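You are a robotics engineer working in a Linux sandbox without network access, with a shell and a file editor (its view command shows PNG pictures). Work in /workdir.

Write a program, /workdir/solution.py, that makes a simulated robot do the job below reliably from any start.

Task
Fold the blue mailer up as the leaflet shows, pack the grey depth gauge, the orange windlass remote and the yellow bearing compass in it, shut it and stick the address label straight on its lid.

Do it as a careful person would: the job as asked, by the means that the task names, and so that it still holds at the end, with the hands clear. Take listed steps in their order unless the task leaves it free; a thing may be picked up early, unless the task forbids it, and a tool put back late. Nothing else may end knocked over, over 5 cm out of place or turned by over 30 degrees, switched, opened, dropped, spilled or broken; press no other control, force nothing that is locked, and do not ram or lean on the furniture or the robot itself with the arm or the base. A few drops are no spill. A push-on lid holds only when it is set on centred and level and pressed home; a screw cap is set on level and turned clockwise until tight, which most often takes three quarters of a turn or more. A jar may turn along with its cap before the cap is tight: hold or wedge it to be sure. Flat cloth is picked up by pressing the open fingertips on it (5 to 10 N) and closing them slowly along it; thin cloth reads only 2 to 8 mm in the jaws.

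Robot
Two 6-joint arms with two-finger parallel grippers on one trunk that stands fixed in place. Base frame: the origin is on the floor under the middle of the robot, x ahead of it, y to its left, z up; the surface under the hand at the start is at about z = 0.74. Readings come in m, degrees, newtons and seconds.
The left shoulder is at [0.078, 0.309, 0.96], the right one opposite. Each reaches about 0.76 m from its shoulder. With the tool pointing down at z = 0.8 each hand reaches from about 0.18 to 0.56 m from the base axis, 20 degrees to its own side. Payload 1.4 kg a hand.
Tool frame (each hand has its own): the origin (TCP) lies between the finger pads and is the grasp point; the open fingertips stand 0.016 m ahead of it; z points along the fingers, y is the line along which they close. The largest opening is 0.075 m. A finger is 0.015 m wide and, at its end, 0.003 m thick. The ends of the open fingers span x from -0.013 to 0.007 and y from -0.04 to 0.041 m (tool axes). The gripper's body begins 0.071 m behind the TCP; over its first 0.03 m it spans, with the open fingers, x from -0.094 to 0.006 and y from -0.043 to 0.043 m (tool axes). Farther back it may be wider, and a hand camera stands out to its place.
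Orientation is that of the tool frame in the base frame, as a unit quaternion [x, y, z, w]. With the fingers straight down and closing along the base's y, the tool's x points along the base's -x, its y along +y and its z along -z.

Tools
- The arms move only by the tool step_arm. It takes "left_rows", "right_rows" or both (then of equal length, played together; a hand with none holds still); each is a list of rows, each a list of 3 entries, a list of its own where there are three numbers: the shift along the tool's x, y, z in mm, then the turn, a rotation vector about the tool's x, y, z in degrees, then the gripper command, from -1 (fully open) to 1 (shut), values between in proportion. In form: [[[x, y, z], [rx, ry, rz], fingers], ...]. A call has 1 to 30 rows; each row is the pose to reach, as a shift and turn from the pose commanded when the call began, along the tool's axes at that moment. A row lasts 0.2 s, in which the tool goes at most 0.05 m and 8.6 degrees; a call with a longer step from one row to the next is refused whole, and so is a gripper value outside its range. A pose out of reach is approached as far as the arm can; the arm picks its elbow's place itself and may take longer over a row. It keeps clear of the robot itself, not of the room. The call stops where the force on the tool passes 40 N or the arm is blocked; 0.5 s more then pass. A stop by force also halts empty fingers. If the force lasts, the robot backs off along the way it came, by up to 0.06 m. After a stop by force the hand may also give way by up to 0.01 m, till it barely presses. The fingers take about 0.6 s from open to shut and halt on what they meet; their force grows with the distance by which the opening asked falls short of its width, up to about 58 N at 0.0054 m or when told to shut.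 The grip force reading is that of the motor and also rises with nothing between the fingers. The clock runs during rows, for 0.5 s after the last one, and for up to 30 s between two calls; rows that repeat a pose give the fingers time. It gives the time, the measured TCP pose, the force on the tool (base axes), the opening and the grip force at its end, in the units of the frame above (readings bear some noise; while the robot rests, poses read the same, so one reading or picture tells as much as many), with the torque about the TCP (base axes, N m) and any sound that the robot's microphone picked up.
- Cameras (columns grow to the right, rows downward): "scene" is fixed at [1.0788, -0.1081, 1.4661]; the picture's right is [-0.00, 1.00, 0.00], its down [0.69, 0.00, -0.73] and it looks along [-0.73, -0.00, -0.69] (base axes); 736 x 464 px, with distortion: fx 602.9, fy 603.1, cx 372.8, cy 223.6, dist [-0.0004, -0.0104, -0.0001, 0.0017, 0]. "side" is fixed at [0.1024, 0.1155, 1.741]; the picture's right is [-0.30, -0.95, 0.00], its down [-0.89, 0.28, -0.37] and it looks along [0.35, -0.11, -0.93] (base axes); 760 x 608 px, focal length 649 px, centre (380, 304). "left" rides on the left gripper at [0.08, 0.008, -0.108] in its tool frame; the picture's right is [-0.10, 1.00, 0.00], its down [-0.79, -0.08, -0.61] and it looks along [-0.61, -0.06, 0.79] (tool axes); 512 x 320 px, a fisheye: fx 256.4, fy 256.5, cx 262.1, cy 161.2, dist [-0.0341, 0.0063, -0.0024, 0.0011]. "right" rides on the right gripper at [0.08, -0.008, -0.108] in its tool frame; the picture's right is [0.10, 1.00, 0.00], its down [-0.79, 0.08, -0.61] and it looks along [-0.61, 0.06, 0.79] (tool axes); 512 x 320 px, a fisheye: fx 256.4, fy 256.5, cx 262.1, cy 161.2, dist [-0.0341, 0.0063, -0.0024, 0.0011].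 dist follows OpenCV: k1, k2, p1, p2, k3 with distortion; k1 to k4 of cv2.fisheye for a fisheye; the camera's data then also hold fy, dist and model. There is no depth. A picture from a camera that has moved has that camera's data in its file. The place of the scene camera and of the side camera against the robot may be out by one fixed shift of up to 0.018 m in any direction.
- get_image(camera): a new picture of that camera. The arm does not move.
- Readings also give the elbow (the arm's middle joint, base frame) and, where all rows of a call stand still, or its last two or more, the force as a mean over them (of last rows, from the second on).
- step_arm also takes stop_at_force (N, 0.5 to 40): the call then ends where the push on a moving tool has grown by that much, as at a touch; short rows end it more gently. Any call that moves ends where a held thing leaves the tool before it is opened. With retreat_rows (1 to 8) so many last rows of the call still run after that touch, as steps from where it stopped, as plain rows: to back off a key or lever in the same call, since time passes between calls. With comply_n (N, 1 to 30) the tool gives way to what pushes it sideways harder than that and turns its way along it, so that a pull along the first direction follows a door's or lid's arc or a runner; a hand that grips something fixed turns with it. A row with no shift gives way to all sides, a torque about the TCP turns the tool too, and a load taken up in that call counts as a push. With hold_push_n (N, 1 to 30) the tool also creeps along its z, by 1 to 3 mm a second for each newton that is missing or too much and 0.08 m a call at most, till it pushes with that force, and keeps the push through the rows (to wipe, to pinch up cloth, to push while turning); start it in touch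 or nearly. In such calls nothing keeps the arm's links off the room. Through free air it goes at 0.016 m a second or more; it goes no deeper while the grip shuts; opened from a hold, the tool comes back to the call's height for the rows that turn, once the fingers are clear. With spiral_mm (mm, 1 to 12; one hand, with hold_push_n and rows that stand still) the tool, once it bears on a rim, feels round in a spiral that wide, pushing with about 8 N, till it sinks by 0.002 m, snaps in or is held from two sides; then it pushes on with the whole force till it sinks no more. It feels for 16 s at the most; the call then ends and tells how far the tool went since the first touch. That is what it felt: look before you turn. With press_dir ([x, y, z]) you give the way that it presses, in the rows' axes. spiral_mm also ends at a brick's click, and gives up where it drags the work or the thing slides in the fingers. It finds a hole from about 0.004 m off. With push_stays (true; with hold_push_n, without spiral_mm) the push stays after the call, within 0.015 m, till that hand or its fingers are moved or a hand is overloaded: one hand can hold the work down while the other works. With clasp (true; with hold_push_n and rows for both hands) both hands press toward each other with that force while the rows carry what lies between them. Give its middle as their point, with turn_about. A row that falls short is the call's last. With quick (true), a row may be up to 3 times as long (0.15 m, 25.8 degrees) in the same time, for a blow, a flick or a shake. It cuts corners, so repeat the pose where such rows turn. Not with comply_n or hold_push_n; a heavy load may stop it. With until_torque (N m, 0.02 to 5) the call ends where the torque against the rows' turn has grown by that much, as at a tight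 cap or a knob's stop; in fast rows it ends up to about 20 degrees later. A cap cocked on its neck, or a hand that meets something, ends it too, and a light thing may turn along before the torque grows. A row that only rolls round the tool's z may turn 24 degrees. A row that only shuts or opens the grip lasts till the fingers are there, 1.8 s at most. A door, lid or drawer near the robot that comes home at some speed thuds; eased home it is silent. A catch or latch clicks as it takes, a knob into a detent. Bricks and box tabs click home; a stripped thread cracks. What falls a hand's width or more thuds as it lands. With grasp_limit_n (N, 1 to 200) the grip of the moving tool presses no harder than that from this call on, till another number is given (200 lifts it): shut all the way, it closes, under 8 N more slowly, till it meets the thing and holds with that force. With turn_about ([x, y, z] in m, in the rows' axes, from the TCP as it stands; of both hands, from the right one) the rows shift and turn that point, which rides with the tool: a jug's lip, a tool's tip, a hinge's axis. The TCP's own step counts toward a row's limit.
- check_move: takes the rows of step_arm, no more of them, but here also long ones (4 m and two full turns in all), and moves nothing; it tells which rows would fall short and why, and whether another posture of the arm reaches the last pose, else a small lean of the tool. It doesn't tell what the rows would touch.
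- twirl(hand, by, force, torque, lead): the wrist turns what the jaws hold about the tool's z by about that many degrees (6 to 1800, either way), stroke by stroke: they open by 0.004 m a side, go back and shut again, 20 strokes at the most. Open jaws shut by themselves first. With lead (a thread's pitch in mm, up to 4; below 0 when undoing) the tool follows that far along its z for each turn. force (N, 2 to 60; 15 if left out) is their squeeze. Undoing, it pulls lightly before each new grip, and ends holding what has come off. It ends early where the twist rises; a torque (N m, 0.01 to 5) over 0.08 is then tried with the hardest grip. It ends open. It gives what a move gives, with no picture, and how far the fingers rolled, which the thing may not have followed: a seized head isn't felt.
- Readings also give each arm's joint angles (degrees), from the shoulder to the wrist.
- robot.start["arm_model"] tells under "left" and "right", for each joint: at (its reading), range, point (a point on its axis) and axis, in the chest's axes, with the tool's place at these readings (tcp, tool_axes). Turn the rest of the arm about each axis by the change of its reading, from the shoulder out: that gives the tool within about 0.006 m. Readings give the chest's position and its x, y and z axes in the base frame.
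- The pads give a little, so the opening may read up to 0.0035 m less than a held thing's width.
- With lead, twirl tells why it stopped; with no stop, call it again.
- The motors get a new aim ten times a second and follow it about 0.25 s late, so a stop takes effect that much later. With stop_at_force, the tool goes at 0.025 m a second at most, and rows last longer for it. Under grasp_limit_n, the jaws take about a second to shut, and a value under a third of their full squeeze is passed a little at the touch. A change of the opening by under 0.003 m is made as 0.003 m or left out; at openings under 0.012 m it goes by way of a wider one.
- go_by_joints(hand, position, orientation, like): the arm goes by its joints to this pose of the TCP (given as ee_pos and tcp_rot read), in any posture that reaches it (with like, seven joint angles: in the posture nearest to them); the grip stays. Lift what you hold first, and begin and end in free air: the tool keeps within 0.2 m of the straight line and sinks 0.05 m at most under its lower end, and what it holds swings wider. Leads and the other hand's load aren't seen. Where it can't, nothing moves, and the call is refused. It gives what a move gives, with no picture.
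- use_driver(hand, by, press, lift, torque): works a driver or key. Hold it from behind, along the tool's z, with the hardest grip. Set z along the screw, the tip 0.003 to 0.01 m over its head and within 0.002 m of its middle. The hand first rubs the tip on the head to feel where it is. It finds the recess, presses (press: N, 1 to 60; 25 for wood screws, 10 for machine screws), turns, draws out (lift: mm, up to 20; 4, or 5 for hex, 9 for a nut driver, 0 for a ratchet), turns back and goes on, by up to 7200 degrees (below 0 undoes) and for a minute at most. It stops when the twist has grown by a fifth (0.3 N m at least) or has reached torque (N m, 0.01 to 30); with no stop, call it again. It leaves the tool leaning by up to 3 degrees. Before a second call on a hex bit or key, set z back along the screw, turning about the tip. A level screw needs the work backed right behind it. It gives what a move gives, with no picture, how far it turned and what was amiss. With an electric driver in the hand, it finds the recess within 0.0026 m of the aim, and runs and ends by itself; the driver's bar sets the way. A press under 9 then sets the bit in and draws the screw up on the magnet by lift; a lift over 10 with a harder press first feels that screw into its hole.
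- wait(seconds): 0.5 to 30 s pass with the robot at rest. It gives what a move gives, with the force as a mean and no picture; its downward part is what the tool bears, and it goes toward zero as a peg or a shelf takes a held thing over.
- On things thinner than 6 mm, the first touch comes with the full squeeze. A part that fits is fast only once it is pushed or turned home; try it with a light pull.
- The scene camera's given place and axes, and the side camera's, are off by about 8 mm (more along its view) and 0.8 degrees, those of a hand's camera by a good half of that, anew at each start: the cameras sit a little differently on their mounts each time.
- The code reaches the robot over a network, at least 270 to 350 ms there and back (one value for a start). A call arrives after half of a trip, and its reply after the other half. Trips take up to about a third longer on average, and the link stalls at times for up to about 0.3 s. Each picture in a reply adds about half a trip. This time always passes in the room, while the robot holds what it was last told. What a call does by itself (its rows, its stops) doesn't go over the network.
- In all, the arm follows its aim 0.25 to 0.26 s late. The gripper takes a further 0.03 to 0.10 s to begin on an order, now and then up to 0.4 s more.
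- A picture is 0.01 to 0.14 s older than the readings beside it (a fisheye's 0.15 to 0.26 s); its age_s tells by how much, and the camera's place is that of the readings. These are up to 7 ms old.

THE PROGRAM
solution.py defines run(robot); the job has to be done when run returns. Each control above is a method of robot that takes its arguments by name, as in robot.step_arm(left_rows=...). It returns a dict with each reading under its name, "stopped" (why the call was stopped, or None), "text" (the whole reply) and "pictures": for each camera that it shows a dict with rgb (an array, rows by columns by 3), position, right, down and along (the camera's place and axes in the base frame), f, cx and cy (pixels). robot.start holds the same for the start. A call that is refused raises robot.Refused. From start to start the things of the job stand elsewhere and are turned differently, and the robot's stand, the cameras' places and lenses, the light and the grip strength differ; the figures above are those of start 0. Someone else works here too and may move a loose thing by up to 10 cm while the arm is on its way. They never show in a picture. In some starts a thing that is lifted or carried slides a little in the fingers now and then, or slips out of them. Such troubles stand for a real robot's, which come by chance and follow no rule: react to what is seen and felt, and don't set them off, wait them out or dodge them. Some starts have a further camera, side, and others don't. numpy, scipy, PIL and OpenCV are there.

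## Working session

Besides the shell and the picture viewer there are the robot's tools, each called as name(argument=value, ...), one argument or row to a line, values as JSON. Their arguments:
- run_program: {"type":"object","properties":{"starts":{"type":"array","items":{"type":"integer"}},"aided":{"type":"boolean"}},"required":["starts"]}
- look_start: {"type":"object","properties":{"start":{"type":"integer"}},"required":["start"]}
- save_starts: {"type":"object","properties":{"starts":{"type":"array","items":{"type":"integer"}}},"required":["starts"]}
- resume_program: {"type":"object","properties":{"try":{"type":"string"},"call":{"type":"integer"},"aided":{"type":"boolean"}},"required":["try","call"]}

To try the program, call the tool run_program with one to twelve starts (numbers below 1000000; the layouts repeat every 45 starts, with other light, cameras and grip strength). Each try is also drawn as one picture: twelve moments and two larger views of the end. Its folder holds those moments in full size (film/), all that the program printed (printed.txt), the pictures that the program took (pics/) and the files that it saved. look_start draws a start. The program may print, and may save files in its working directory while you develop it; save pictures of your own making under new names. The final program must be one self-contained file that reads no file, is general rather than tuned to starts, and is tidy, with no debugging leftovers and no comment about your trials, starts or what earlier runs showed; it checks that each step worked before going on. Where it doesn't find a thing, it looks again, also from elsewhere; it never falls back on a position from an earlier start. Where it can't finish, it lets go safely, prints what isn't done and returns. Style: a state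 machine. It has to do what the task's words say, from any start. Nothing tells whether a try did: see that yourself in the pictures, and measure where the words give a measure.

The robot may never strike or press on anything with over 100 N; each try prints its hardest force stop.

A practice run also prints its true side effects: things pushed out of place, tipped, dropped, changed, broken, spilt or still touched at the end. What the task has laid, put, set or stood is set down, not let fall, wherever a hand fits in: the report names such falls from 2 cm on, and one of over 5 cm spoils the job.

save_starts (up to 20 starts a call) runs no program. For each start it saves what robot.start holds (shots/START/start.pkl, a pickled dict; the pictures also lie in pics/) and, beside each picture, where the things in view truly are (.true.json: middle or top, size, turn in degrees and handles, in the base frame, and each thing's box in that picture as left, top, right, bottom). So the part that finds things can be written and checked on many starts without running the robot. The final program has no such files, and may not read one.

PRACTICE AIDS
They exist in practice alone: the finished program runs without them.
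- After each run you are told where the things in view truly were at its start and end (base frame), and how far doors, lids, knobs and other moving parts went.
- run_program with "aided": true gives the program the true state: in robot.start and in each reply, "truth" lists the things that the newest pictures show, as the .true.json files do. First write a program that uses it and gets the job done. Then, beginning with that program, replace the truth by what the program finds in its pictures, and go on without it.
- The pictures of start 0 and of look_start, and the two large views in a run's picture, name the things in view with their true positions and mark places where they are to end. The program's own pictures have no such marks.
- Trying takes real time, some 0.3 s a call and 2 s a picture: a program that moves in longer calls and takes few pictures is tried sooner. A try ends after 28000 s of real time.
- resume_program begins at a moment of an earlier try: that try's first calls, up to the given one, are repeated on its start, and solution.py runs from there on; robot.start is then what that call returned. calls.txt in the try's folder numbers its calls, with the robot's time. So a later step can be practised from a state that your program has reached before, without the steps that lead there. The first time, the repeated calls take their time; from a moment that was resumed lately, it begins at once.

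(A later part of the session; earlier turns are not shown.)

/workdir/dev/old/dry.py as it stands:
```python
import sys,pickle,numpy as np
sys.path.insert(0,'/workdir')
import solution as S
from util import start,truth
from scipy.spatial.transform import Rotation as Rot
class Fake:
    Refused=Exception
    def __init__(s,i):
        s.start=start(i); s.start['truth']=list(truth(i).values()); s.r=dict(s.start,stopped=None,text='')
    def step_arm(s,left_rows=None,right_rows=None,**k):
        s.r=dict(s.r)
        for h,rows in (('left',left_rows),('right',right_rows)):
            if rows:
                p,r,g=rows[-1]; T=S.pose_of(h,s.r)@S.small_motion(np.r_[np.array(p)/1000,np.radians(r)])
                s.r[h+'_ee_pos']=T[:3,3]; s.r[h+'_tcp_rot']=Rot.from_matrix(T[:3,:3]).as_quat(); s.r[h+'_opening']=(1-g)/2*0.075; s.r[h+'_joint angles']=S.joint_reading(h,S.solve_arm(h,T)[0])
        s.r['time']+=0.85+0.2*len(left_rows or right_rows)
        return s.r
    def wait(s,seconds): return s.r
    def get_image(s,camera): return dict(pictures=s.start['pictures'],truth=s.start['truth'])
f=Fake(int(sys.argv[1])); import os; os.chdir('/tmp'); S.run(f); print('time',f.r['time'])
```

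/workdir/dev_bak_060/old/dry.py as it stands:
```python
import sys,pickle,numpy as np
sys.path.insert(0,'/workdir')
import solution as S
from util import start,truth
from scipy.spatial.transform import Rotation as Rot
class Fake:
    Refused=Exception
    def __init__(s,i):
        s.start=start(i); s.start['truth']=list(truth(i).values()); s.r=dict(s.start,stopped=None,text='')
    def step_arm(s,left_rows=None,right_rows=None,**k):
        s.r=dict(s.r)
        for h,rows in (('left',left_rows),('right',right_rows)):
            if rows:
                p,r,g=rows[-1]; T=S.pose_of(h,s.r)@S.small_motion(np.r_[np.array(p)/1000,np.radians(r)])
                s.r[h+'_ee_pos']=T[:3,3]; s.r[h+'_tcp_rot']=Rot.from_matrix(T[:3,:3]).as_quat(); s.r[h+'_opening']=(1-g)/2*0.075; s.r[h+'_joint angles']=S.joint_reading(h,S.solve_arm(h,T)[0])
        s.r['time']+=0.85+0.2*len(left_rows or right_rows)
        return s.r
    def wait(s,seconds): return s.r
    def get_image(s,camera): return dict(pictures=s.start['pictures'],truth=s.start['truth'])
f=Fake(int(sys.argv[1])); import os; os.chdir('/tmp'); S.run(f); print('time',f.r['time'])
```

```bash
cd /workdir/dev; cat p50_work.py; cat dry.py
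```

```text
# ---------------------------------------------------------------- moving about and watching the mailer

MOST_LAG = 0.145  # an arm that gives way farther than this under a load counts as blocked


def level_doubt(place, metres, degrees):
    return free_twists(place[:3, 3], (metres, metres, 0), (0, 0, degrees))


def merit(margins, liking):
    least = margins.min(-1)
    return np.minimum(least, 0.9) + 0.3 * np.clip(margins, -3, 1.6).mean(-1) + liking * np.clip(least + 0.5, 0, 1)


class Manoeuvre:
    """Named lists of steps, and further margins and a liking by which to choose among such manoeuvres.

    snug is by how much less than the usual margin it may come near the card.
    """

    def __init__(self, margins=(), liking=0.0, snug=0.0, **parts):
        self.parts, self.margins, self.liking, self.snug = parts, margins, liking, snug

    def __getitem__(self, name):
        return self.parts[name]

    @property
    def steps(self):
        """The steps that are to be checked for room."""
        return [step for part in self.parts.values() for step in part if step.card is not None]


class Errand:
    """What a hand is to do: build makes the manoeuvre from numbers within bounds, for the things as then known."""

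    def __init__(self, hand, build, bounds, numbers=None, margin=None):
        self.hand, self.build, self.bounds, self.numbers, self.margin = hand, build, bounds, numbers, margin

    def __call__(self):
        return self.build(*self.numbers)


class Workplace:
    """The robot, the room and the mailer as they are known, and the ways to move among them and look again."""

    def __init__(self, robot):
        self.motion = Motion(robot)
        self.arms = self.motion.arms
        self.eyes = Eyes(self.motion)
        self.room = Room()
        self.random = np.random.default_rng(0)
        self.mailer = None
        self.locked = []  # the side walls whose tabs are home

    def posture(self, hand):
        arm = self.arms[hand]
        return Posture(arm, arm.joints_at(arm.goal), max(arm.opening, arm.grip), arm.load)

    def sweep(self, errand, around=None):
        """All the room that an arm takes on an errand, as one posture; or else only so much room around its fingers."""
        arm, steps = self.arms[errand.hand], errand().steps
        posture = Posture(arm, np.array([arm.true.solve(step.pose)[0] for step in steps]),
                          np.array([step.opening for step in steps]))
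        keep = [0] if around else np.r_[0:len(FINGERS):3, len(FINGERS):posture.balls.shape[1]]
        posture.balls, posture.told = (balls[:, keep].reshape(-1, 4) + (0, 0, 0, around or 0) for balls in (posture.balls, posture.told))
        return posture

    def margins(self, hand, manoeuvre, other=None, moved=np.eye(4)):
        """[try, margin]: the least margins of a stack of manoeuvres, were they moved along with the mailer."""
        arm, steps = self.arms[hand], [step.moved(moved) for step in manoeuvre.steps]
        solved = [arm.true.solve(step.pose) for step in steps]
        reach = np.min([np.minimum(joint_margin(joints) + 4, stretch - 3) for joints, stretch in solved], 0) / 10
        least = np.full(reach.shape + (6,), 2.0)
        least[:, 0] = reach
        near = reach >= min(0, np.median(reach))
        least[~near, 1:], moved = -3, np.broadcast_to(moved, reach.shape + (4, 4))[near]
        for step, (joints, _) in zip(steps, solved):
            load = step.yielding(arm.true.frames(joints))
            posture = Posture(arm, joints[near], np.broadcast_to(step.opening, reach.shape)[near], load[near])
            least[near] = np.minimum(least[near], self.room.margins(posture, step.card.frames(), other, step.touch, moved))
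            if load.any():
                lag = size(arm.true.tool(joints + load)[..., :3, 3] - step.pose[..., :3, 3])
                least[:, 0] = np.minimum(least[:, 0], (MOST_LAG - lag) / 0.035)
                inside = step.at[..., 0] - abs(step.pose[..., 0, 1]) * step.opening / 2 - self.room.edge
                least[:, 4] = np.minimum(least[:, 4], np.where(step.force[..., 2] < -3, inside / 0.015, 2))
        least[:, 5] += manoeuvre.snug
        return np.column_stack([least] + [np.broadcast_to(margin, reach.shape) for margin in manoeuvre.margins])

    def plan(self, errand, other=None):
        """The errand with its best numbers and its least margin; other is the posture to keep clear of."""
        def rate(tries):
            manoeuvre = errand.build(*tries.T)
            return merit(self.margins(errand.hand, manoeuvre, other), manoeuvre.liking)

        best = optimise(rate, *zip(*errand.bounds), self.random)[0]
        return Errand(errand.hand, errand.build, errand.bounds, best,
                      self.margins(errand.hand, errand.build(*best[:, None]), other).min())

    def travel(self, hand, pose, opening, held=None, settle=True):
        """Takes a hand through free air to a pose; held is what it carries, as balls in the tool's frame."""
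        arm = self.arms[hand]
        if arm.adrift:
            self.motion.anchor(hand)
        if arm.grip > opening + 0.01:
            self.motion.move(hand, Step(arm.meant, opening))
        way, angle = apart(arm.meant, pose)
        if way > 0.12 or angle > 25:
            arm.seen = np.zeros(6)
        route = self.room.route(arm, arm.true.solve(pose)[0], max(opening, arm.opening), self.mailer.frames(),
                                self.posture(OTHER[hand]), held)
        if route is None:
            raise Setback(f'no free way for the {hand} hand')
        self.motion.move(hand, [Step(arm.true.tool(joints), opening) for joints in route])
        if settle:
            self.motion.settle([hand])

    @staticmethod
    def berth(hand):
        """Where a hand waits, its camera toward the mailer."""
        return frame(leaning(-70 * SIDE[hand], 0, -10), (0.31, 0.36 * SIDE[hand], 0.97))

    def parked(self, hand):
        return Posture(self.arms[hand], self.arms[hand].true.solve(self.berth(hand))[0], OPEN)

    def park(self, hand):
        arm = self.arms[hand]
        if apart(arm.meant, self.berth(hand))[0] > 0.02:
            self.travel(hand, self.berth(hand), arm.grip if arm.grip > 0.005 else 0.02, settle=False)

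    def gaze(self, hand, point, worth):
        """A view from where a hand's camera looks at a point, if there is room; worth rates the views that it could have."""
        arm, opening = self.arms[hand], 0.02
        yaw, about_x, about_y, distance, off = self.random.uniform((-180, -50, -50, 0.19, 12), (180, 50, 40, 0.36, 42), (2000, 5)).T
        rotation = leaning(yaw, about_x, about_y)
        way = turned(rotation, turned(turn(Y, -off), Z))
        poses = tool_at(rotation, point - scaled(way, distance), CAMERA)
        margins = self.margins(hand, Manoeuvre(hover=[Step(poses, opening, card=self.mailer)]), self.posture(OTHER[hand])).min(1)
        poses = poses[(margins > 1.2) & (way[:, 2] < -0.4)][:50]
        if len(poses):
            ways = abs(arm.true.solve(poses)[0] - arm.joints).sum(1)
            best = np.argmax([worth(view) for view in self.eyes.imagine(hand, poses, opening)] * (1 - ways / 1500))
            self.travel(hand, poses[best], opening, settle=False)
        return self.eyes.view(hand)

    def behold(self, hand, point, bearing=-Z, radius=0.05):
        """A free view of what lies round a point, if it can be along the given bearing."""
        card, ring = self.mailer.frames(), point + 0.005 * Z + radius * np.vstack([turned(turn(Z, np.arange(0, 360, 45)), X), 0 * X])

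        def worth(view):
            seen = view.shows(view.project(ring), 20) & ~view.hidden(ring) & (first_hits(card, view.eye, ring)[0] > 0.995)
            return (2 + unit(point - view.eye) @ bearing) * (0.1 + seen.mean())

        return self.gaze(hand, point, worth)

    def look(self, views, metres=0.003, degrees=1.0, doubts=(), ranges=()):
        """Fits the mailer to the views. It is taken to be that near to where it was, and its folds within their doubts;
        but it may have been moved farther, and the folds that have ranges may be anywhere within them."""
        fast = [name for side in self.locked for name in wall_parts(side) + ears_of(side) + ['front', 'back']]
        doubts = dict.fromkeys(NAMES[1:], 0.7) | dict.fromkeys(fast, 0.0) | dict.fromkeys(ranges, 7) | dict(doubts)

        def fitted(mailer, wider=1.0):
            return Fit(mailer, views, level_doubt(mailer.place, wider * metres, wider * degrees), doubts)

        fit = fitted(self.mailer)
        if fit.quality < 0.6:
            other = fitted(seek(views, self.mailer, 0.12, 40, {}, self.random), 2)
            fit = other if other.quality > fit.quality + 0.1 else fit

        def better(other):
            """Whether another fit matches clearly more edges and covers no less of the blue."""
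            return other.score > fit.score + 20 and np.diff(coverage(views, [fit.mailer, other.mailer]))[0] > -0.0002

        if len(ranges) > 1 and not all(fit.shows(name) for name in ranges):
            other = fitted(seek(views, fit.mailer, 0.003, 1, ranges, self.random))
            fit = other if better(other) else fit
        for name, (low, high) in dict(ranges).items():
            for angle in np.linspace(low + 4, high - 4, 2 + int((high - low) / 22)):
                if abs(angle - fit.mailer.folds[name]) > 9:
                    other = fitted(fit.mailer.folded({name: angle}))
                    if other.shows(name) and low - 5 < other.mailer.folds[name] < high + 5 and better(other):
                        fit = other
        if fit.quality < 0.35:
            raise Setback('the mailer is not where it was')
        self.eyes.learn(fit)
        self.mailer = fit.mailer.folded({name: self.mailer.folds[name] for name in ranges if not fit.shows(name)})
        return fit

    def measure(self, hands, ranges):
        """Finds the angles of creases within their ranges, from further places where the first views do not tell."""
        views = self.eyes.views(hands[0], 'scene')
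        for attempt in range(2 + len(ranges)):
            fit = self.look(views, 0.005, 2, ranges=ranges)
            unclear = [name for name in ranges if not fit.shows(name)]
            if not unclear or attempt > len(ranges):
                return unclear
            name, frames = unclear[attempt % len(unclear)], self.mailer.frames()
            flap = Flap(self.mailer, name)
            views.append(self.gaze(hands[attempt % len(hands)], flap.point(flap.middle, flap.length / 2), lambda view: (
                insight(view, frames, name) * min(min(size(view.eye - old.eye), 0.15) for old in views))))

    def sights_of(self, hand, count):
        """Joint angles from which a hand's camera looks at the blank."""
        yaw, about_x, about_y, u, v, height = self.random.uniform(
            (-180, -45, -40, -0.08, -0.06, 0.18), (180, 45, 35, 0.16, 0.14, 0.3), (60 * count, 6)).T
        rotation = leaning(yaw, about_x, about_y)
        gaze = turned(rotation, (-0.61, 0, 0.79))
        eye = carry(self.mailer.place, vector(u, SIDE[hand] * v, 0)) + scaled(gaze, height / gaze[:, 2])
        joints, stretch = self.arms[hand].true.solve(tool_at(rotation, eye, CAMERA))
        good = (gaze[:, 2] < -0.6) & (rotation[:, 2, 2] < -0.6) & (np.minimum(joint_margin(joints), stretch) > 8)
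        return joints[good][:count]

    def next_sights(self, seen):
        """For both hands at once: the sights most unlike those so far that a straight move leads to."""
        card, choices = self.mailer.frames(), []
        starts = {hand: arm.joints_at(arm.goal) for hand, arm in self.arms.items()}
        for pair in zip(*(self.sights_of(hand, 400) for hand in SIDE)):
            ends = dict(zip(SIDE, pair))
            postures = {hand: Posture(self.arms[hand], np.linspace(starts[hand], ends[hand], 16), OPEN) for hand in SIDE}
            margins = np.min([self.room.margins(postures[hand], card, postures[OTHER[hand]])[:, 1:].min(1)
                              for hand in SIDE], 0)
            if margins[-1] > 1.6 and margins.min() > min(1.6, margins[0] - 0.1):
                novelty = sum(min([80.0] + [size(ends[hand] - old[hand]) for old in seen]) for hand in SIDE)
                choices.append((novelty - 0.25 * max(abs(ends[hand] - starts[hand]).sum() for hand in SIDE), ends))
                if len(choices) == 6:
                    break
        if not choices:
            raise Setback('no free place to look at the blank from')
        return max(choices, key=lambda choice: choice[0])[1]

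    def find_blank(self):
        """Finds the flat blank with the fixed cameras, and keeps the hands well away from what stands round it."""
        views = self.eyes.views(*self.eyes.fixed)
        place = search(views, BLANK, TABLE, 0.006, 4)[0]
        fit = Fit(Mailer(place), views, level_doubt(place, 0.012, 2.5), {})
        if fit.quality < 0.35:
            raise Setback('the flat mailer is not to be seen')
        self.mailer, middle = fit.mailer, on_table(spot_of(fit.mailer.place) * (1, 1, 0))
        self.room.add('leaflet', middle @ shift(0.32, 0, 0) @ LEAFLET_BOX, (0.1, 0.35, 0.16))
        self.room.add('board', middle, (0.5, 0.2, 0.015))
        self.room.add('basket', middle @ shift(0.15, 0.5, 0), (0.35, 0.32, 0.1))
        self.room.add('feeder', middle @ shift(0.15, -0.42, 0), (0.35, 0.26, 0.09))

    def calibrate(self):
        """Looks at the flat blank from many sides with both hands, to learn where the hands truly are."""
        before, seen, views = self.eyes.view('scene'), [], []
        for _ in range(8):
            seen.append(self.next_sights(seen))
            try:
                self.motion.play({hand: [Step(arm.true.tool(seen[-1][hand]), OPEN)] * 2 for hand, arm in self.arms.items()},
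                                 speed=0.035)
            except Setback:
                for hand in SIDE:
                    self.motion.anchor(hand)
            views += self.eyes.views(*SIDE)
        for hand in SIDE:
            self.park(hand)
        views += self.eyes.views(*self.eyes.fixed)
        first, after = Fit(self.mailer, [before], np.zeros((6, 0)), {}, rounds=11).views[0], copy.copy(self.eyes.last['scene'])
        after.pose, after.slack = first.pose, first.slack[:, :0]
        fit = Fit(self.mailer, [after], level_doubt(self.mailer.place, 0.02, 4), {}, rounds=11)
        way, angle = apart(self.mailer.place, fit.mailer.place)
        if len(fit.matched) > 30 and (way > 0.005 or angle > 1.5 or fit.quality < 0.35):
            raise Setback('the blank has moved')
        self.mailer = Mailer(self.eyes.calibrate(self.mailer.place, views + [before]))
from lib import *
import multiprocessing as mp, sys
TH=pickle.load(open('things.pkl','rb')); PEEK=False
class Nobody:
    dry=1
    class Refused(Exception): pass
    def __init__(s,i): s.start=start(i)
def order(s,tool,**k):
    s.robot.n+=1; s.reply=dict(s.reply,stopped=None,text='')
    for h,a in s.arms.items():
        if tool=='step_arm' and h+'_rows' in k:
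            a.reading=a.goal.copy(); j=s.robot.job
            a.opening=max(a.grip,a.opening if j.carrier==h and a.grip==0 and j.item else 0)
            if k.get('rate')==1.5: s.clicks+=1
Motion.order=order
_play=Motion.play
def play(s,paths,**k):
    _play(s,paths,**k)
    for h,p in paths.items():
        if p[-1].told!=p[-1].opening: s.arms[h].opening=float(p[-1].opening)
    if k.get('grasp_limit_n')==6: s.clicks+=1
Motion.play=play
class F:
    quality=1
    def shows(s,n): return True
class Dry(Dev):
    def survey(j):
        i=j.i=I[0]; T=truth(i); B,m,L,q,c=TH[i]
        j.mailer=Mailer(on_table((*T['blue mailer']['centre'][:2],T['blue mailer']['yaw']+90))); j.eyes.calibrated=True
        for h in SIDE:
            v=j.eyes.last[h]=View(j.eyes.robot.start['pictures'][h]); v.camera=h; v.nominal=inverse(j.arms[h].nominal.tool(j.arms[h].reading))@v.pose
        j.eyes.view=lambda c:j.eyes.imagine(c,[j.arms[c].pose],0.02)[0] if c in SIDE else None
        if i in(3,16,21): L=frame(np.eye(3),({3:.69,16:.635,21:.635}[i],-.05,TABLE))
        j.note('board',B); j.note('leaflet',L); t=T['address label']; j.note('label',frame(turn(Z,t['yaw']+90),(*t['centre'][:2],FEEDER_TOP)))
        for n in ITEMS: j.note(n,frame(turn(Z,T[n]['yaw']),(*T[n]['centre'][:2],BOARD_TOP)))
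        j.room.edge=pickle.load(open('edges.pkl','rb'))[i]; P('edge',j.room.edge)
        j.wish=vector(0.385,min(B[1,3]-0.34,-0.06),5)
        if len(sys.argv)>3:
            j.mailer=Mailer(on_table((.37,min(B[1,3]-.25,0),0)),{n:90. for n in NAMES[1:] if 'wing' not in n and n not in('lid','tuck')}|{'front':88,'back':88.5,'left top':80,'right top':80,'left inner':100,'right inner':100}); j.locked=list(SIDE); return 'lock the walls'
        return 'crease the flaps'
    def look(j,views,*a,**k): f=F(); f.views=views; return f
    def sight(j,name,views): j.note(name,j.places[name]); return True
    def check_grip(j,*a): return True
    def check_lid(j): j.unsure={}
    def grasp(j,hand,steps,force=25,thinnest=0): Job.grasp(j,hand,steps,force,-1)
refine=lambda views,shape,place,*a,**k:(place,1)
freeze=lambda j:None
I=[0]; OUT=[None]
def P(*a): LINES.append(' '.join(str(x) for x in a)); print(LINES[-1],file=OUT[0],flush=True)
import lib; lib.P=P; lib.refine=refine; lib.freeze=freeze; lib.PEEK=False
def one(i):
    I[0]=i; LINES.clear(); t=time.process_time(); OUT[0]=open('/workdir/dev/dry/%d.txt'%i,'w')
    j,state,sets=drive(Nobody(i),cls=Dry,until=sys.argv[2] if len(sys.argv)>2 else 'done',patience=5)
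    return '%d %s calls %d slides %d cpu %.0f %s'%(i,state,j.motion.robot.n,sum('slide True' in l for l in LINES),time.process_time()-t,sets)
if __name__=='__main__':
    with mp.Pool(2) as pool:
        for r in pool.imap(one,eval(sys.argv[1])): print(r,flush=True)
```

```bash
cd /workdir/dev; cat p70_job.py
```

```text
# ---------------------------------------------------------------- the job

RAKING = {0.03: [EITHER, (-8, 8), (-8, 8), (-50, 50)], 0.0: [EITHER, (-90, 90), (-58, 58), (-45, 45)]}  # by opening
LAYING = [(-12, 12), (-180, 180)]
LABELLING = [(-0.028, 0.028), (-100, 100), (0, 40), EITHER, EITHER, (8, 40)]


class Job(Hands):
    """The states of the job. Each either finds its work done or does one step of it, and names the next state."""

    def __init__(self, robot):
        super().__init__(robot)
        self.places = {}  # of the board, the leaflet, the label and the items that are not packed
        self.packed, self.labelled, self.front_top = [], False, 148
        self.item = None   # the item that is being packed
        self.put_off = []  # the items that were left for later, because they were hard to get at
        self.grip = None   # the tool's pose in the frame of what it carries
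        self.taken = None  # the manoeuvre with which that was picked up

    def note(self, name, place):
        """Keeps a thing's place, and the hands away from it."""
        self.places[name] = place
        if name == 'board':
            foot = on_table(spot_of(place) - (0, 0, 180 * round(yaw_of(place) / 180)))
            self.places[name] = shift(0, 0, BOARD_TOP - TABLE) @ foot
            self.room.add(name, foot, (*BOARD.half, BOARD_TOP - TABLE))
            self.room.add('basket', foot @ shift(0.07, 0.25, 0), (0.23, 0.15, 0.068))
        elif name == 'leaflet':
            self.room.add(name, place @ shift(-0.003, 0, 0) @ LEAFLET_BOX, (0.1, 0.23, 0.16))
        elif name == 'label':
            self.room.add('feeder', on_table(spot_of(place @ shift(FEEDER[0], 0, 0))), (0.06, 0.06, FEEDER_TOP - TABLE))
            self.room.add(name, place, (*LABEL.half, 0.001))
        else:
            self.room.add(name, place, (*ITEMS[name].half, ITEMS[name].height))

    def over_mailer(self, place, beyond=0.0):
        return depth_inside('floor', carry(inverse(self.mailer.place), place[:3, 3])) > -beyond

    def ground_at(self, place):
        """The level and the shades of what an item would lie on there."""
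        if (abs(carry(inverse(self.places['board']), place[:3, 3])[:2]) < BOARD.half).all():
            return BOARD_TOP, ('green',)
        if self.over_mailer(place):
            return TABLE + CARD, ('blue',)
        return TABLE, GROUND

    def sight(self, name, views):
        """Looks for a thing where it was, then round about, then everywhere; tells whether the views show it."""
        shape, level = {'board': (BOARD, BOARD_TOP), 'label': (LABEL, FEEDER_TOP)}.get(name) or (ITEMS[name], BOARD_TOP)

        def guesses():
            if name in self.places:
                yield self.places[name].copy()
            for known in [name] + ['board'] * (name in ITEMS):
                if known in self.places:
                    x, y = self.places[known][:2, 3]
                    yield search(views, shape, level, region=(x - 0.16, x + 0.16, y - 0.14, y + 0.14))[0]
            yield search(views, shape, level)[0]

        for place in guesses():
            other = ('dark', 'wood') if name == 'label' else None
            if name in ITEMS:
                place[2, 3], other = self.ground_at(place)
            place, match = refine(views, shape, place, (0.01, 0.01, 10), self.random, card=self.mailer.frames(), other=other)
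            if name == 'label' and self.over_mailer(place, 0.03):
                continue
            if match > (0.33 if name == self.item and self.over_mailer(place) and self.over_mailer(self.places[name]) else 0.42):
                self.note(name, place)
                return True
        return False

    def seek_out(self, name, hand, point=None):
        """Looks for a thing from near where it was, and if need be from other places."""
        point = self.places[name][:3, 3] if point is None else point
        for wander in (0, 0.04, 0.1, 0.2):
            view = self.behold(hand, point + wander * unit(self.random.normal(size=3) * (1, 1, 0)))
            if self.sight(name, [view] + (self.eyes.views(*self.eyes.fixed) if wander else [])):
                return
        raise Setback(f'the {name} is not to be seen')

    def approach(self, name, errand):
        """Takes a hand to the start of its errand at a loose thing, looks at that again, and gives the manoeuvre."""
        first, before = errand()['hover'][0], self.places[name]
        self.travel(errand.hand, first.pose, first.told)
        seen = self.sight(name, self.eyes.views(errand.hand, 'scene'))
        if not seen:
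            self.seek_out(name, errand.hand)
        way, angle = apart(before, self.places[name])
        if way > 0.012 or angle > 10:
            raise Setback(f'the {name} is not where it was')
        if not seen:
            self.travel(errand.hand, first.pose, first.told)
        self.room.remove(name)
        steps = errand()
        self.motion.move(errand.hand, steps['hover'])
        self.motion.settle([errand.hand])
        return steps

    def check_grip(self, shape, views, doubt, sag=np.eye(4)):
        """Looks how a thing lies in the fingers, in which it may have slid; tells whether the views show it there."""
        expected = self.arms[self.carrier].pose @ inverse(self.grip) @ sag
        place, match = refine(views, shape, expected, doubt, self.random)
        way, angle = apart(expected, place)
        if match > 0.42 and (way > 0.004 or angle > 3):
            self.grip = inverse(place) @ expected @ self.grip
        return match > 0.3

    def left_to_do(self):
        done = {'fold the mailer up': len(self.locked) == 2} | {f'pack the {name}': name in self.packed for name in ITEMS}
        done |= {'shut the lid': self.mailer is not None and self.mailer.folds['lid'] > 84, 'stick the label on': self.labelled}
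        return [step for step in done if not done[step]]

    def give_up(self):
        """Puts back what a hand carries, and takes both hands away."""
        with contextlib.suppress(Setback):
            if self.carrier:
                hand, steps, self.carrier = self.carrier, self.taken, None
                self.travel(hand, steps['lift'][-1].pose, 0)
                self.motion.move(hand, steps['lift'][::-1] + steps['shut'] + 2 * steps['enter'] + steps['hover'], speed=0.012, slips=3)
        with contextlib.suppress(Setback):
            self.cramped = 1
            self.recover()

    def survey(self):
        self.find_blank()
        self.calibrate()
        return 'find the things'

    def find_things(self):
        middle, fixed = self.mailer.place[:3, 3], self.eyes.views(*self.eyes.fixed)
        ahead = [self.behold(hand, middle + (0.33, 0.1 * s, 0), unit(2 * X - Z), 0.1) for hand, s in SIDE.items()]
        aside = {hand: middle + (0.17, 0.31 * s, 0) for hand, s in SIDE.items()}
        views = self.look(ahead + [self.behold(hand, aside[hand], radius=0.1) for hand in SIDE] + fixed).views
        self.room.edge = near_edge(views, middle[0] - 0.06)
        leaflet, score = search(views[:4], LEAFLET, TABLE, 0.003, 2, yaws=(-14, 15),
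                                region=(middle[0] + 0.22, middle[0] + 0.55, middle[1] - 0.45, middle[1] + 0.45))
        if score > 0.45:
            self.note('leaflet', leaflet)
        for name in ('board', 'label', *ITEMS):
            hand = 'right' if name == 'label' else 'left'
            if not self.sight(name, views):
                self.seek_out(name, hand, self.places['board'][:3, 3] if name in ITEMS else aside[hand])
        self.wish = vector(0.385, min(self.places['board'][1, 3] - 0.34, -0.06), 5)
        return 'crease the flaps'

    def crease_flaps(self):
        """Creases the inner walls, so that a finger fits under them, and stands the back ears up."""
        folds = self.mailer.folds
        inners = [side + ' inner' for side in SIDE if folds[side + ' inner'] < 9]
        ears = sorted((side + ' back ear' for side in ('right', 'left') if folds[side + ' back ear'] < 76), key=lambda name: -folds[name])
        for name in inners:
            if not ears or (folds[ears[0]] < 6 and self.choose(self.pinching(name, (-0.012, 0.012)))[0] > TIGHT):
                self.pinch(name, (-0.012, 0.012))
                return 'crease the flaps'
        if not ears:
            return 'lift the back'
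        if folds[ears[0]] < 6:
            self.pinch(max(ears, key=lambda name: min(self.choose(self.pinching(name, (0.075, 0.104)))[0], ROOMY)), (0.075, 0.104))
        else:
            self.push_over(ears[0], (0.075, 0.104), 148, 15)
        return 'crease the flaps'

    def hoisting(self, tops, end=None):
        return [option for top in tops for side in ('right', 'left')
                for option in self.cranking(side + ' back ear', 'back', [top], BACK_EAR_GRIP, [side], end)]

    def lift_back(self):
        """Creases the back wall, which lifts the lid off the table."""
        back = self.mailer.folds['back']
        if back > 41:
            return 'fold the front'
        self.crank_over('back', self.hoisting([90, 84] if back > 18 else [90, 84, 58]), dict.fromkeys(['back'] + self.handles(), 3))
        return 'lift the back'

    def fold_front(self):
        front = self.mailer.folds['front']
        if front > 85.5:
            return 'fold the ears'
        if front < 17:
            self.pinch('front', (-0.085, 0.085))
        else:
            self.front_top = min(self.front_top + (88 - front) / 0.6, 156) if front > 70 else 148
            self.push_over('front', (-0.085, 0.085), self.front_top, 21)
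        return 'fold the front'

    def fold_ears(self):
        for name in [side + part for part in (' front ear', ' back ear') for side in ('right', 'left')]:
            angle, along = self.mailer.folds[name], (-0.112, -0.085) if 'front' in name else (0.085, 0.112)
            if not 76 < angle < 97:
                options = self.cranking(name, name, [147 if angle < 90 else 86], [along, (0.02, 0.045), (-130, 130), EITHER],
                                        hands_for(name), 85)
                self.crank_over(name, options, {name: 3}, 25)
                return 'fold the ears'
        return 'lock the walls'

    def hoist_back(self):
        """One hand raises the back wall by its ear and holds it, so that the other can roll the far side wall in."""
        top = 89.5 - 0.4 * self.mailer.folds['lid']
        options = [[hoist, self.raising(side, {'back': 90}), self.rolling(side, {'back': 90, side + ' outer': 45})]
                   for hoist, in self.hoisting([top], top) for side in [OTHER[hoist.hand]]]
        options.sort(key=lambda option: -self.mailer.folds[option[1].hand + ' outer'] // 25)
        worker, steps = self.begin(options, self.bearing_down(), dict.fromkeys(['back'] + self.handles(), 3))
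        hand, last = worker.hand, steps['work'][-1]
        self.grasp(hand, steps, 200)
        self.unsure = {'back': (30, 90)}
        self.motion.move(hand, steps['work'])
        hold = Step(last.pose, CARD, -8 * Z, told=0, moment=last.moment)
        self.motion.move(hand, [hold] * 2)
        self.mailer = self.mailer.folded({'back': 88})
        self.let_go()
        self.look(self.eyes.views(OTHER[hand], 'scene'), doubts={'back': 3, 'lid': 3})
        if self.mailer.folds['back'] < 84:
            raise Setback('the back wall is not upright')
        self.hoist, self.unsure = (hand, hold, steps['leave']), {}
        return 'lock the walls'

    def lock_walls(self):
        if self.locked:
            self.wish = vector(0.37, min(self.places['board'][1, 3] - 0.23, 0), 0)
        if len(self.locked) == 2:
            return 'fetch an item'
        if not self.locked and not self.hoist:
            return 'hoist the back'
        side = OTHER[self.locked[0] if self.locked else self.hoist[0]]
        outer, top, inner = (self.mailer.folds[name] for name in wall_parts(side))
        if outer > 82 and top + inner > 165:
            self.seat_side(side)
        elif outer > 30:
            self.roll_side(side)
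        elif inner < 42:
            self.raise_side(side)
        else:
            options = self.cranking(side + ' inner', side + ' outer', (86, 72), INNER_GRIP, [side])
            self.crank_over(side + ' outer', options, {side + ' inner': 3}, 25)
        return 'lock the walls'

    def laying(self, grip, cant, spin):
        shape = ITEMS[self.item]
        slot = self.mailer.place @ shift(*SLOTS[self.item], CARD) @ frame(turn(Z, spin if shape.turns == 1 else 90 + 90 * sign(spin)))
        return lay(self.mailer, shape, slot, grip, cant)

    def grips(self, askew, lean):
        """The bounds of the numbers for taking the item."""
        shape = ITEMS[self.item]
        along, askew = (0.4 * shape.half[0], askew) if shape.turns > 1 else (0, 180)
        return [(-along, along), (-lean, lean), EITHER, (-askew, askew), (-8, 8)]

    def taking(self, place, *p):
        return take(self.mailer, ITEMS[self.item], place, item_grip(ITEMS[self.item], *p[:3]), *p[3:])

    def easy_grips(self, askew):
        return [EITHER] + self.grips(askew, 0)[2:]

    def taking_easily(self, place, share, flip, *p):
        """Takes the item with one of the grips with which it is easily laid in."""
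        along, lean = (-0.015 * share * sign(flip), 7 * share - 35) if ITEMS[self.item].turns > 1 else (0, share - 42)
        return self.taking(place, along, lean, flip, *p)

    def rake_item(self, least, detour):
        """Pushes or pulls the item to where it can be taken with the least margin, if need be after a further push of
        up to detour sideways; tells whether there was a way to."""
        name, shape = self.item, ITEMS[self.item]

        def afterwards(heading, length, aside, *grip):
            stops = [self.places[name] @ frame(position=turned(turn(Z, heading), vector(on * length, off * aside, 0)))
                     for on, off in ((0.5, 0), (1, 0), (1, 0.5), (1, 1))]
            steps = self.taking_easily(stops[-1], *grip)
            for stop in stops:
                steps.margins.append(self.room.gaps(moved_balls(stop, item_balls(shape) + (0, 0, 0.009, 0))).min(-1) / 0.004)
                if self.ground_at(self.places[name])[0] == BOARD_TOP:
                    steps.margins.append((BOARD.half - abs(carry(inverse(self.places['board']), stop[..., :3, 3])[..., :2])).min(-1) / 0.03)
            steps.liking = steps.liking - 2 * (length + abs(aside))
            return steps

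        def raking(*p):
            return rake(self.mailer, shape, self.places[name], *p)

        ways = [(0.015, 0.16), (-detour, detour)]
        ends = [(self.plan(Errand('left', functools.partial(afterwards, heading), ways + self.easy_grips(12))), heading)
                for heading in range(0, 360, 90 if shape.turns > 1 else 45)]
        errands = [Errand('left', functools.partial(raking, heading, end.numbers[0], opening), bounds)
                   for end, heading in sorted(ends, key=lambda pair: -pair[0].margin) if end.margin > least
                   for opening, bounds in RAKING.items()]
        worker = errands and self.roomiest(errands, self.parked('right'), 0.45)
        if not errands or worker.margin < 0.1:
            return False
        steps = self.approach(name, worker)
        self.motion.move('left', steps['enter'], speed=0.005)
        self.motion.follow({'left': steps['work']}, 0.005, speed=0.005)
        self.motion.move('left', steps['leave'], speed=0.006)
        self.note(name, steps['work'][-1].pose @ inverse(steps['enter'][-1].pose) @ self.places[name])
        return True

    def fetch_item(self):
        """Takes the next item. One that is hard to get at waits for the others, and is then raked to a better place."""
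        if self.carrier:
            return 'lay the item'
        waiting = [name for name in ITEMS if name not in self.packed]
        if not waiting:
            return 'fold the lid flaps'
        for name in waiting:
            self.note(name, self.places[name])
        name = self.item = min(waiting, key=lambda name: (not self.over_mailer(self.places[name]), self.put_off.count(name)))
        self.park('right')
        self.seek_out(name, 'left')
        shape, place = ITEMS[name], self.places[name]
        self.room.remove(name)
        if self.over_mailer(place):
            self.packed.append(name)
            self.item = None
            return 'fetch an item'

        def packing(*p):
            return fetching(self.taking(self.places[name], *p[:5]), self.laying(item_grip(shape, *p[:3]), *p[5:]))

        margin = self.choose(either(SIDE, functools.partial(self.taking_easily, place), self.easy_grips(18)))[0]
        if margin < 0.55 and self.choose(either(SIDE, packing, self.grips(20, 42) + LAYING))[0] < 0.55:
            turns = self.put_off.count(name) + 3 * (len(waiting) == 1)
            least = 0.35 if turns < 3 else np.clip(margin + 0.3, 0.05, 0.35)
            if any(self.rake_item(least, detour) for detour in (0, 0.16)[:turns]):
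                return 'fetch an item'
            self.put_off.append(name)
            if turns < 3:
                return 'fetch an item'
        worker = self.prepare(either(SIDE, packing, self.grips(28, 45) + LAYING))[0]
        self.park(OTHER[worker.hand])
        steps = self.approach(name, worker)
        self.grasp(worker.hand, steps, 25, 2 * shape.half[1] - 0.008)
        self.carrier, self.taken, self.grip = worker.hand, steps, item_grip(shape, *worker.numbers[:3])
        self.motion.move(worker.hand, steps['lift'], speed=0.015)
        return 'lay the item'

    def lay_item(self):
        name, hand = self.item, self.carrier
        if not hand:
            return 'fetch an item'
        shape = ITEMS[name]
        if self.arms[hand].opening < 2 * shape.half[1] - 0.008:
            print(f'The {name} has slipped out of the fingers.')
            self.carrier = None
            return 'fetch an item'
        self.park(OTHER[hand])
        worker = self.plan(Errand(hand, lambda *p: self.laying(self.grip, *p), LAYING), self.posture(OTHER[hand]))
        self.arrive(worker, held=moved_balls(inverse(self.grip), item_balls(shape)))
        self.check_grip(shape, [self.eyes.last[hand]], (0.025, 0.001, 1))
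        steps = worker()
        self.motion.move(hand, steps['hover'] + steps['lower'][:-1], speed=0.012)
        aside = self.feel_for_floor(hand, steps, np.sign(SLOTS[name][1]) * self.mailer.place[:3, 1])
        laid = aside @ steps['land'][-1].pose @ inverse(self.grip)
        self.carrier, self.places[name] = None, shift(0, 0, CARD) @ on_table(spot_of(laid))
        self.motion.move(hand, [step.moved(aside) for step in steps['leave']], speed=0.012, slips=3)
        return 'fetch an item'

    def feel_for_floor(self, hand, steps, sideways):
        """Sets an item down, a little to one side if it or a finger lands on its neighbour; gives that shift."""
        arm, above = self.arms[hand], []
        for way in (0, 0.0045, -0.0045, 0.009, -0.009):
            aside = shift(*way * sideways)
            above = above[-1:] + [steps['lower'][-1].moved(aside)]
            self.motion.move(hand, above, speed=0.008)
            self.motion.move(hand, [step.moved(aside) for step in steps['land']], speed=0.004)
            short = carry(arm.pose, (0, 0, TIP))[2] - carry(arm.meant, (0, 0, TIP))[2]
            if short < 0.008:
                break
        if short > 0.03:
            raise Setback(f'the {self.item} does not go in')
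        return aside

    def fold_lid_flaps(self):
        folds = self.mailer.folds
        for name in ('right wing', 'left wing'):
            if folds[name] < 35:
                options = self.cranking(name, name, (110, 98), [(0.15, 0.235), (0.015, 0.048), (-100, 100), EITHER], [name.split()[0]], gap=0.018)
                self.crank_over(name, options, {name: 3, 'lid': 3})
                return 'fold the lid flaps'
            if folds[name] < 83:
                self.squeeze_over(name, 158)
                return 'fold the lid flaps'
        if folds['tuck'] > 36:
            return 'shut the lid'
        options = self.cranking('tuck', 'tuck', (90, 80), [(-0.08, 0.08), (0.012, 0.05), (-110, 110), EITHER], SIDE, gap=0.018)
        self.crank_over('tuck', options, {'tuck': 3, 'lid': 3})
        return 'fold the lid flaps'

    def labelling(self):
        def build(across, askew, pitch, flip, about, slope):
            shut = self.mailer.folded({'lid': 90, 'tuck': 90})
            steps = fetching(peel(shut, self.places['label'], across, askew, pitch, flip),
                             apply_label(shut, label_held(across, askew, pitch, flip), about, slope))
            steps.liking = steps.liking - (pitch / 50) ** 2 - (askew / 150) ** 2
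            return steps

        self.room.remove('label')
        return Errand('right', build, LABELLING)

    def shut_lid(self):
        """One hand stands behind the mailer while the other one shuts it."""
        lid, tuck = self.mailer.folds['lid'], self.mailer.folds['tuck']
        if lid > 84 and tuck > 80:
            return 'clear away' if self.labelled else 'peel the label'
        if lid > 62:
            return 'open the lid' if lid + tuck < 165 else 'press the lid'

        def backing(worker):
            states, along = self.states_of(worker), worker.numbers[0]
            return [Errand(OTHER[worker.hand], lambda *p: backstop(states(), *p), [(along - 0.012, along + 0.012)] + ANY_LEAN)]

        options = either(SIDE, lambda *p: shut(self.mailer, *p), [(-0.03, 0.03), (0.022, 0.04), (-15, 20), (-40, 40), EITHER])
        worker, steps = self.begin([option + [self.labelling()] for option in options], backing, {'tuck': 2, 'lid': 3})
        hand, self.unsure = worker.hand, {'lid': (0, 92), 'tuck': (40, 110)}
        self.motion.move(hand, steps['enter'], speed=0.012, grasp_limit_n=200)
        self.motion.move(hand, steps['tip'], speed=0.008)
        self.mailer = steps['tip'][-1].card
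        self.motion.follow({hand: steps['lead']}, 0.003, speed=0.005, slips=3)
        self.mailer = self.mailer.folded({'lid': 88, 'tuck': 92})
        self.motion.move(hand, steps['press'], speed=0.006, rate=3, slips=3)
        self.motion.wait(10)
        self.motion.move(hand, steps['leave'], speed=0.01)
        self.let_go()
        self.check_lid()
        return 'shut the lid'

    def check_lid(self):
        """Looks at the mailer's front from both sides, where a tuck that has missed its place would stand out."""
        front = carry(self.mailer.place, (-0.07, 0, 0.05))
        views = [self.behold(hand, front, turned(self.mailer.place, unit(-SIDE[hand] * Y - 0.8 * Z))) for hand in SIDE]
        fitted = self.look(views, 0.005, 2).views
        guesses = [self.mailer.folded({'lid': lid, 'tuck': tuck}) for lid in range(50, 91, 4) for tuck in (45, 55, 65, 176 - 0.95 * lid)]
        self.mailer = guesses[coverage(fitted, guesses).argmax()]
        self.look(views, doubts={'lid': 4, 'tuck': 5 * (self.mailer.folds['tuck'] < 70)})
        self.unsure = {}

    def press_lid(self):
        worker, steps = self.begin(either(SIDE, lambda *p: press_home(self.mailer, *p), [(-0.04, 0.04)] + ANY_LEAN), doubts={'lid': 3})
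        self.unsure = {'lid': (50, 92)}
        self.motion.move(worker.hand, steps['press'], speed=0.006)
        self.motion.wait(10)
        self.motion.move(worker.hand, steps['leave'], speed=0.01)
        self.check_lid()
        return 'shut the lid'

    def open_lid(self):
        """Lifts a lid that has come down with its tuck outside, if a second look bears that out."""
        self.check_lid()
        if not 62 < self.mailer.folds['lid'] < 165 - self.mailer.folds['tuck']:
            return 'shut the lid'
        options = self.cranking('tuck', 'lid', [40], [(-0.08, 0.08), (0.012, 0.05), (-130, 130), EITHER], SIDE, 40, 0.018)
        worker, steps = self.begin(options, doubts={'lid': 3, 'tuck': 3})
        self.grasp(worker.hand, steps)
        self.unsure = {'lid': (30, 92)}
        self.motion.move(worker.hand, steps['work'] + steps['leave'], speed=0.01, slips=3)
        self.verify(worker.hand, {'lid': 40})
        return 'shut the lid'

    def peel_label(self):
        if self.carrier:
            return 'lay the label'
        self.park('left')
        self.seek_out('label', 'right')
        worker = self.prepare([[self.labelling()]])[0]
        steps = self.approach('label', worker)
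        self.motion.move('right', steps['enter'], speed=0.01)
        self.motion.settle(['right'])
        for limit in (25, 200):
            with contextlib.suppress(Setback):
                self.motion.move('right', steps['shut'], grasp_limit_n=limit)
        self.carrier, self.taken, self.grip = 'right', steps, label_held(*worker.numbers[:4])
        self.motion.move('right', steps['lift'], speed=0.006)
        return 'lay the label'

    def lay_label(self):
        if not self.carrier:
            return 'press the label'
        self.park('left')
        worker = self.plan(Errand('right', lambda *p: apply_label(self.mailer, self.grip, *p), LABELLING[4:]), self.posture('left'))
        self.travel('right', shift(0, 0, 0.02) @ worker()['hover'][0].pose, 0, moved_balls(inverse(self.grip), LABEL_BALLS))
        sag = label_point(LABEL_DROOP)
        label = self.arms['right'].pose @ inverse(self.grip) @ sag
        views = self.look([self.behold('left', label[:3, 3], -label[:3, 2], 0.04), self.eyes.view('scene')]).views
        if not self.check_grip(LABEL, views, (0.012, 0.02, 25), sag) and self.sight('label', self.eyes.views(*self.eyes.fixed)):
            print('The label is still on the feeder.')
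            self.carrier = None
            return 'peel the label'
        steps = worker()
        self.motion.move('right', steps['hover'])
        self.motion.settle(['right'])
        self.motion.move('right', steps['lower'], speed=0.006)
        self.carrier = None
        self.motion.move('right', [step for step in steps['leave'] for _ in range(2)], speed=0.006, slips=3)
        return 'press the label'

    def press_label(self):
        self.park('left')
        spot = self.mailer.place @ shift(*LABEL_SPOT)
        views = self.look([self.behold('right', spot[:3, 3]), self.eyes.view('scene')]).views
        place, match = refine(views, LABEL, self.mailer.place @ shift(*LABEL_SPOT), (0.02, 0.02, 15), self.random, other=('blue',))
        if match < 0.42:
            print('The label is not on the lid.')
            return 'peel the label'
        on_lid = inverse(self.mailer.place) @ place
        worker, steps = self.begin(either(('right', 'left'), lambda *p: dab(self.mailer, self.mailer.place @ on_lid, *p), [EITHER, (-30, 30)]))
        self.motion.move(worker.hand, steps['work'] + steps['leave'], speed=0.012)
        self.labelled = True
        self.check_lid()
        return 'shut the lid'

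    def clear_away(self):
        for hand in SIDE:
            self.park(hand)
        return 'done'


# state: (what it does, how often it may be entered)
STATES = {
    'survey': (Job.survey, 4),
    'find the things': (Job.find_things, 4),
    'crease the flaps': (Job.crease_flaps, 18),
    'lift the back': (Job.lift_back, 8),
    'fold the front': (Job.fold_front, 14),
    'fold the ears': (Job.fold_ears, 10),
    'hoist the back': (Job.hoist_back, 6),
    'lock the walls': (Job.lock_walls, 24),
    'fetch an item': (Job.fetch_item, 34),
    'lay the item': (Job.lay_item, 12),
    'fold the lid flaps': (Job.fold_lid_flaps, 14),
    'shut the lid': (Job.shut_lid, 10),
    'press the lid': (Job.press_lid, 3),
    'open the lid': (Job.open_lid, 3),
    'peel the label': (Job.peel_label, 5),
    'lay the label': (Job.lay_label, 4),
    'press the label': (Job.press_label, 4),
    'clear away': (Job.clear_away, 3),
}
```

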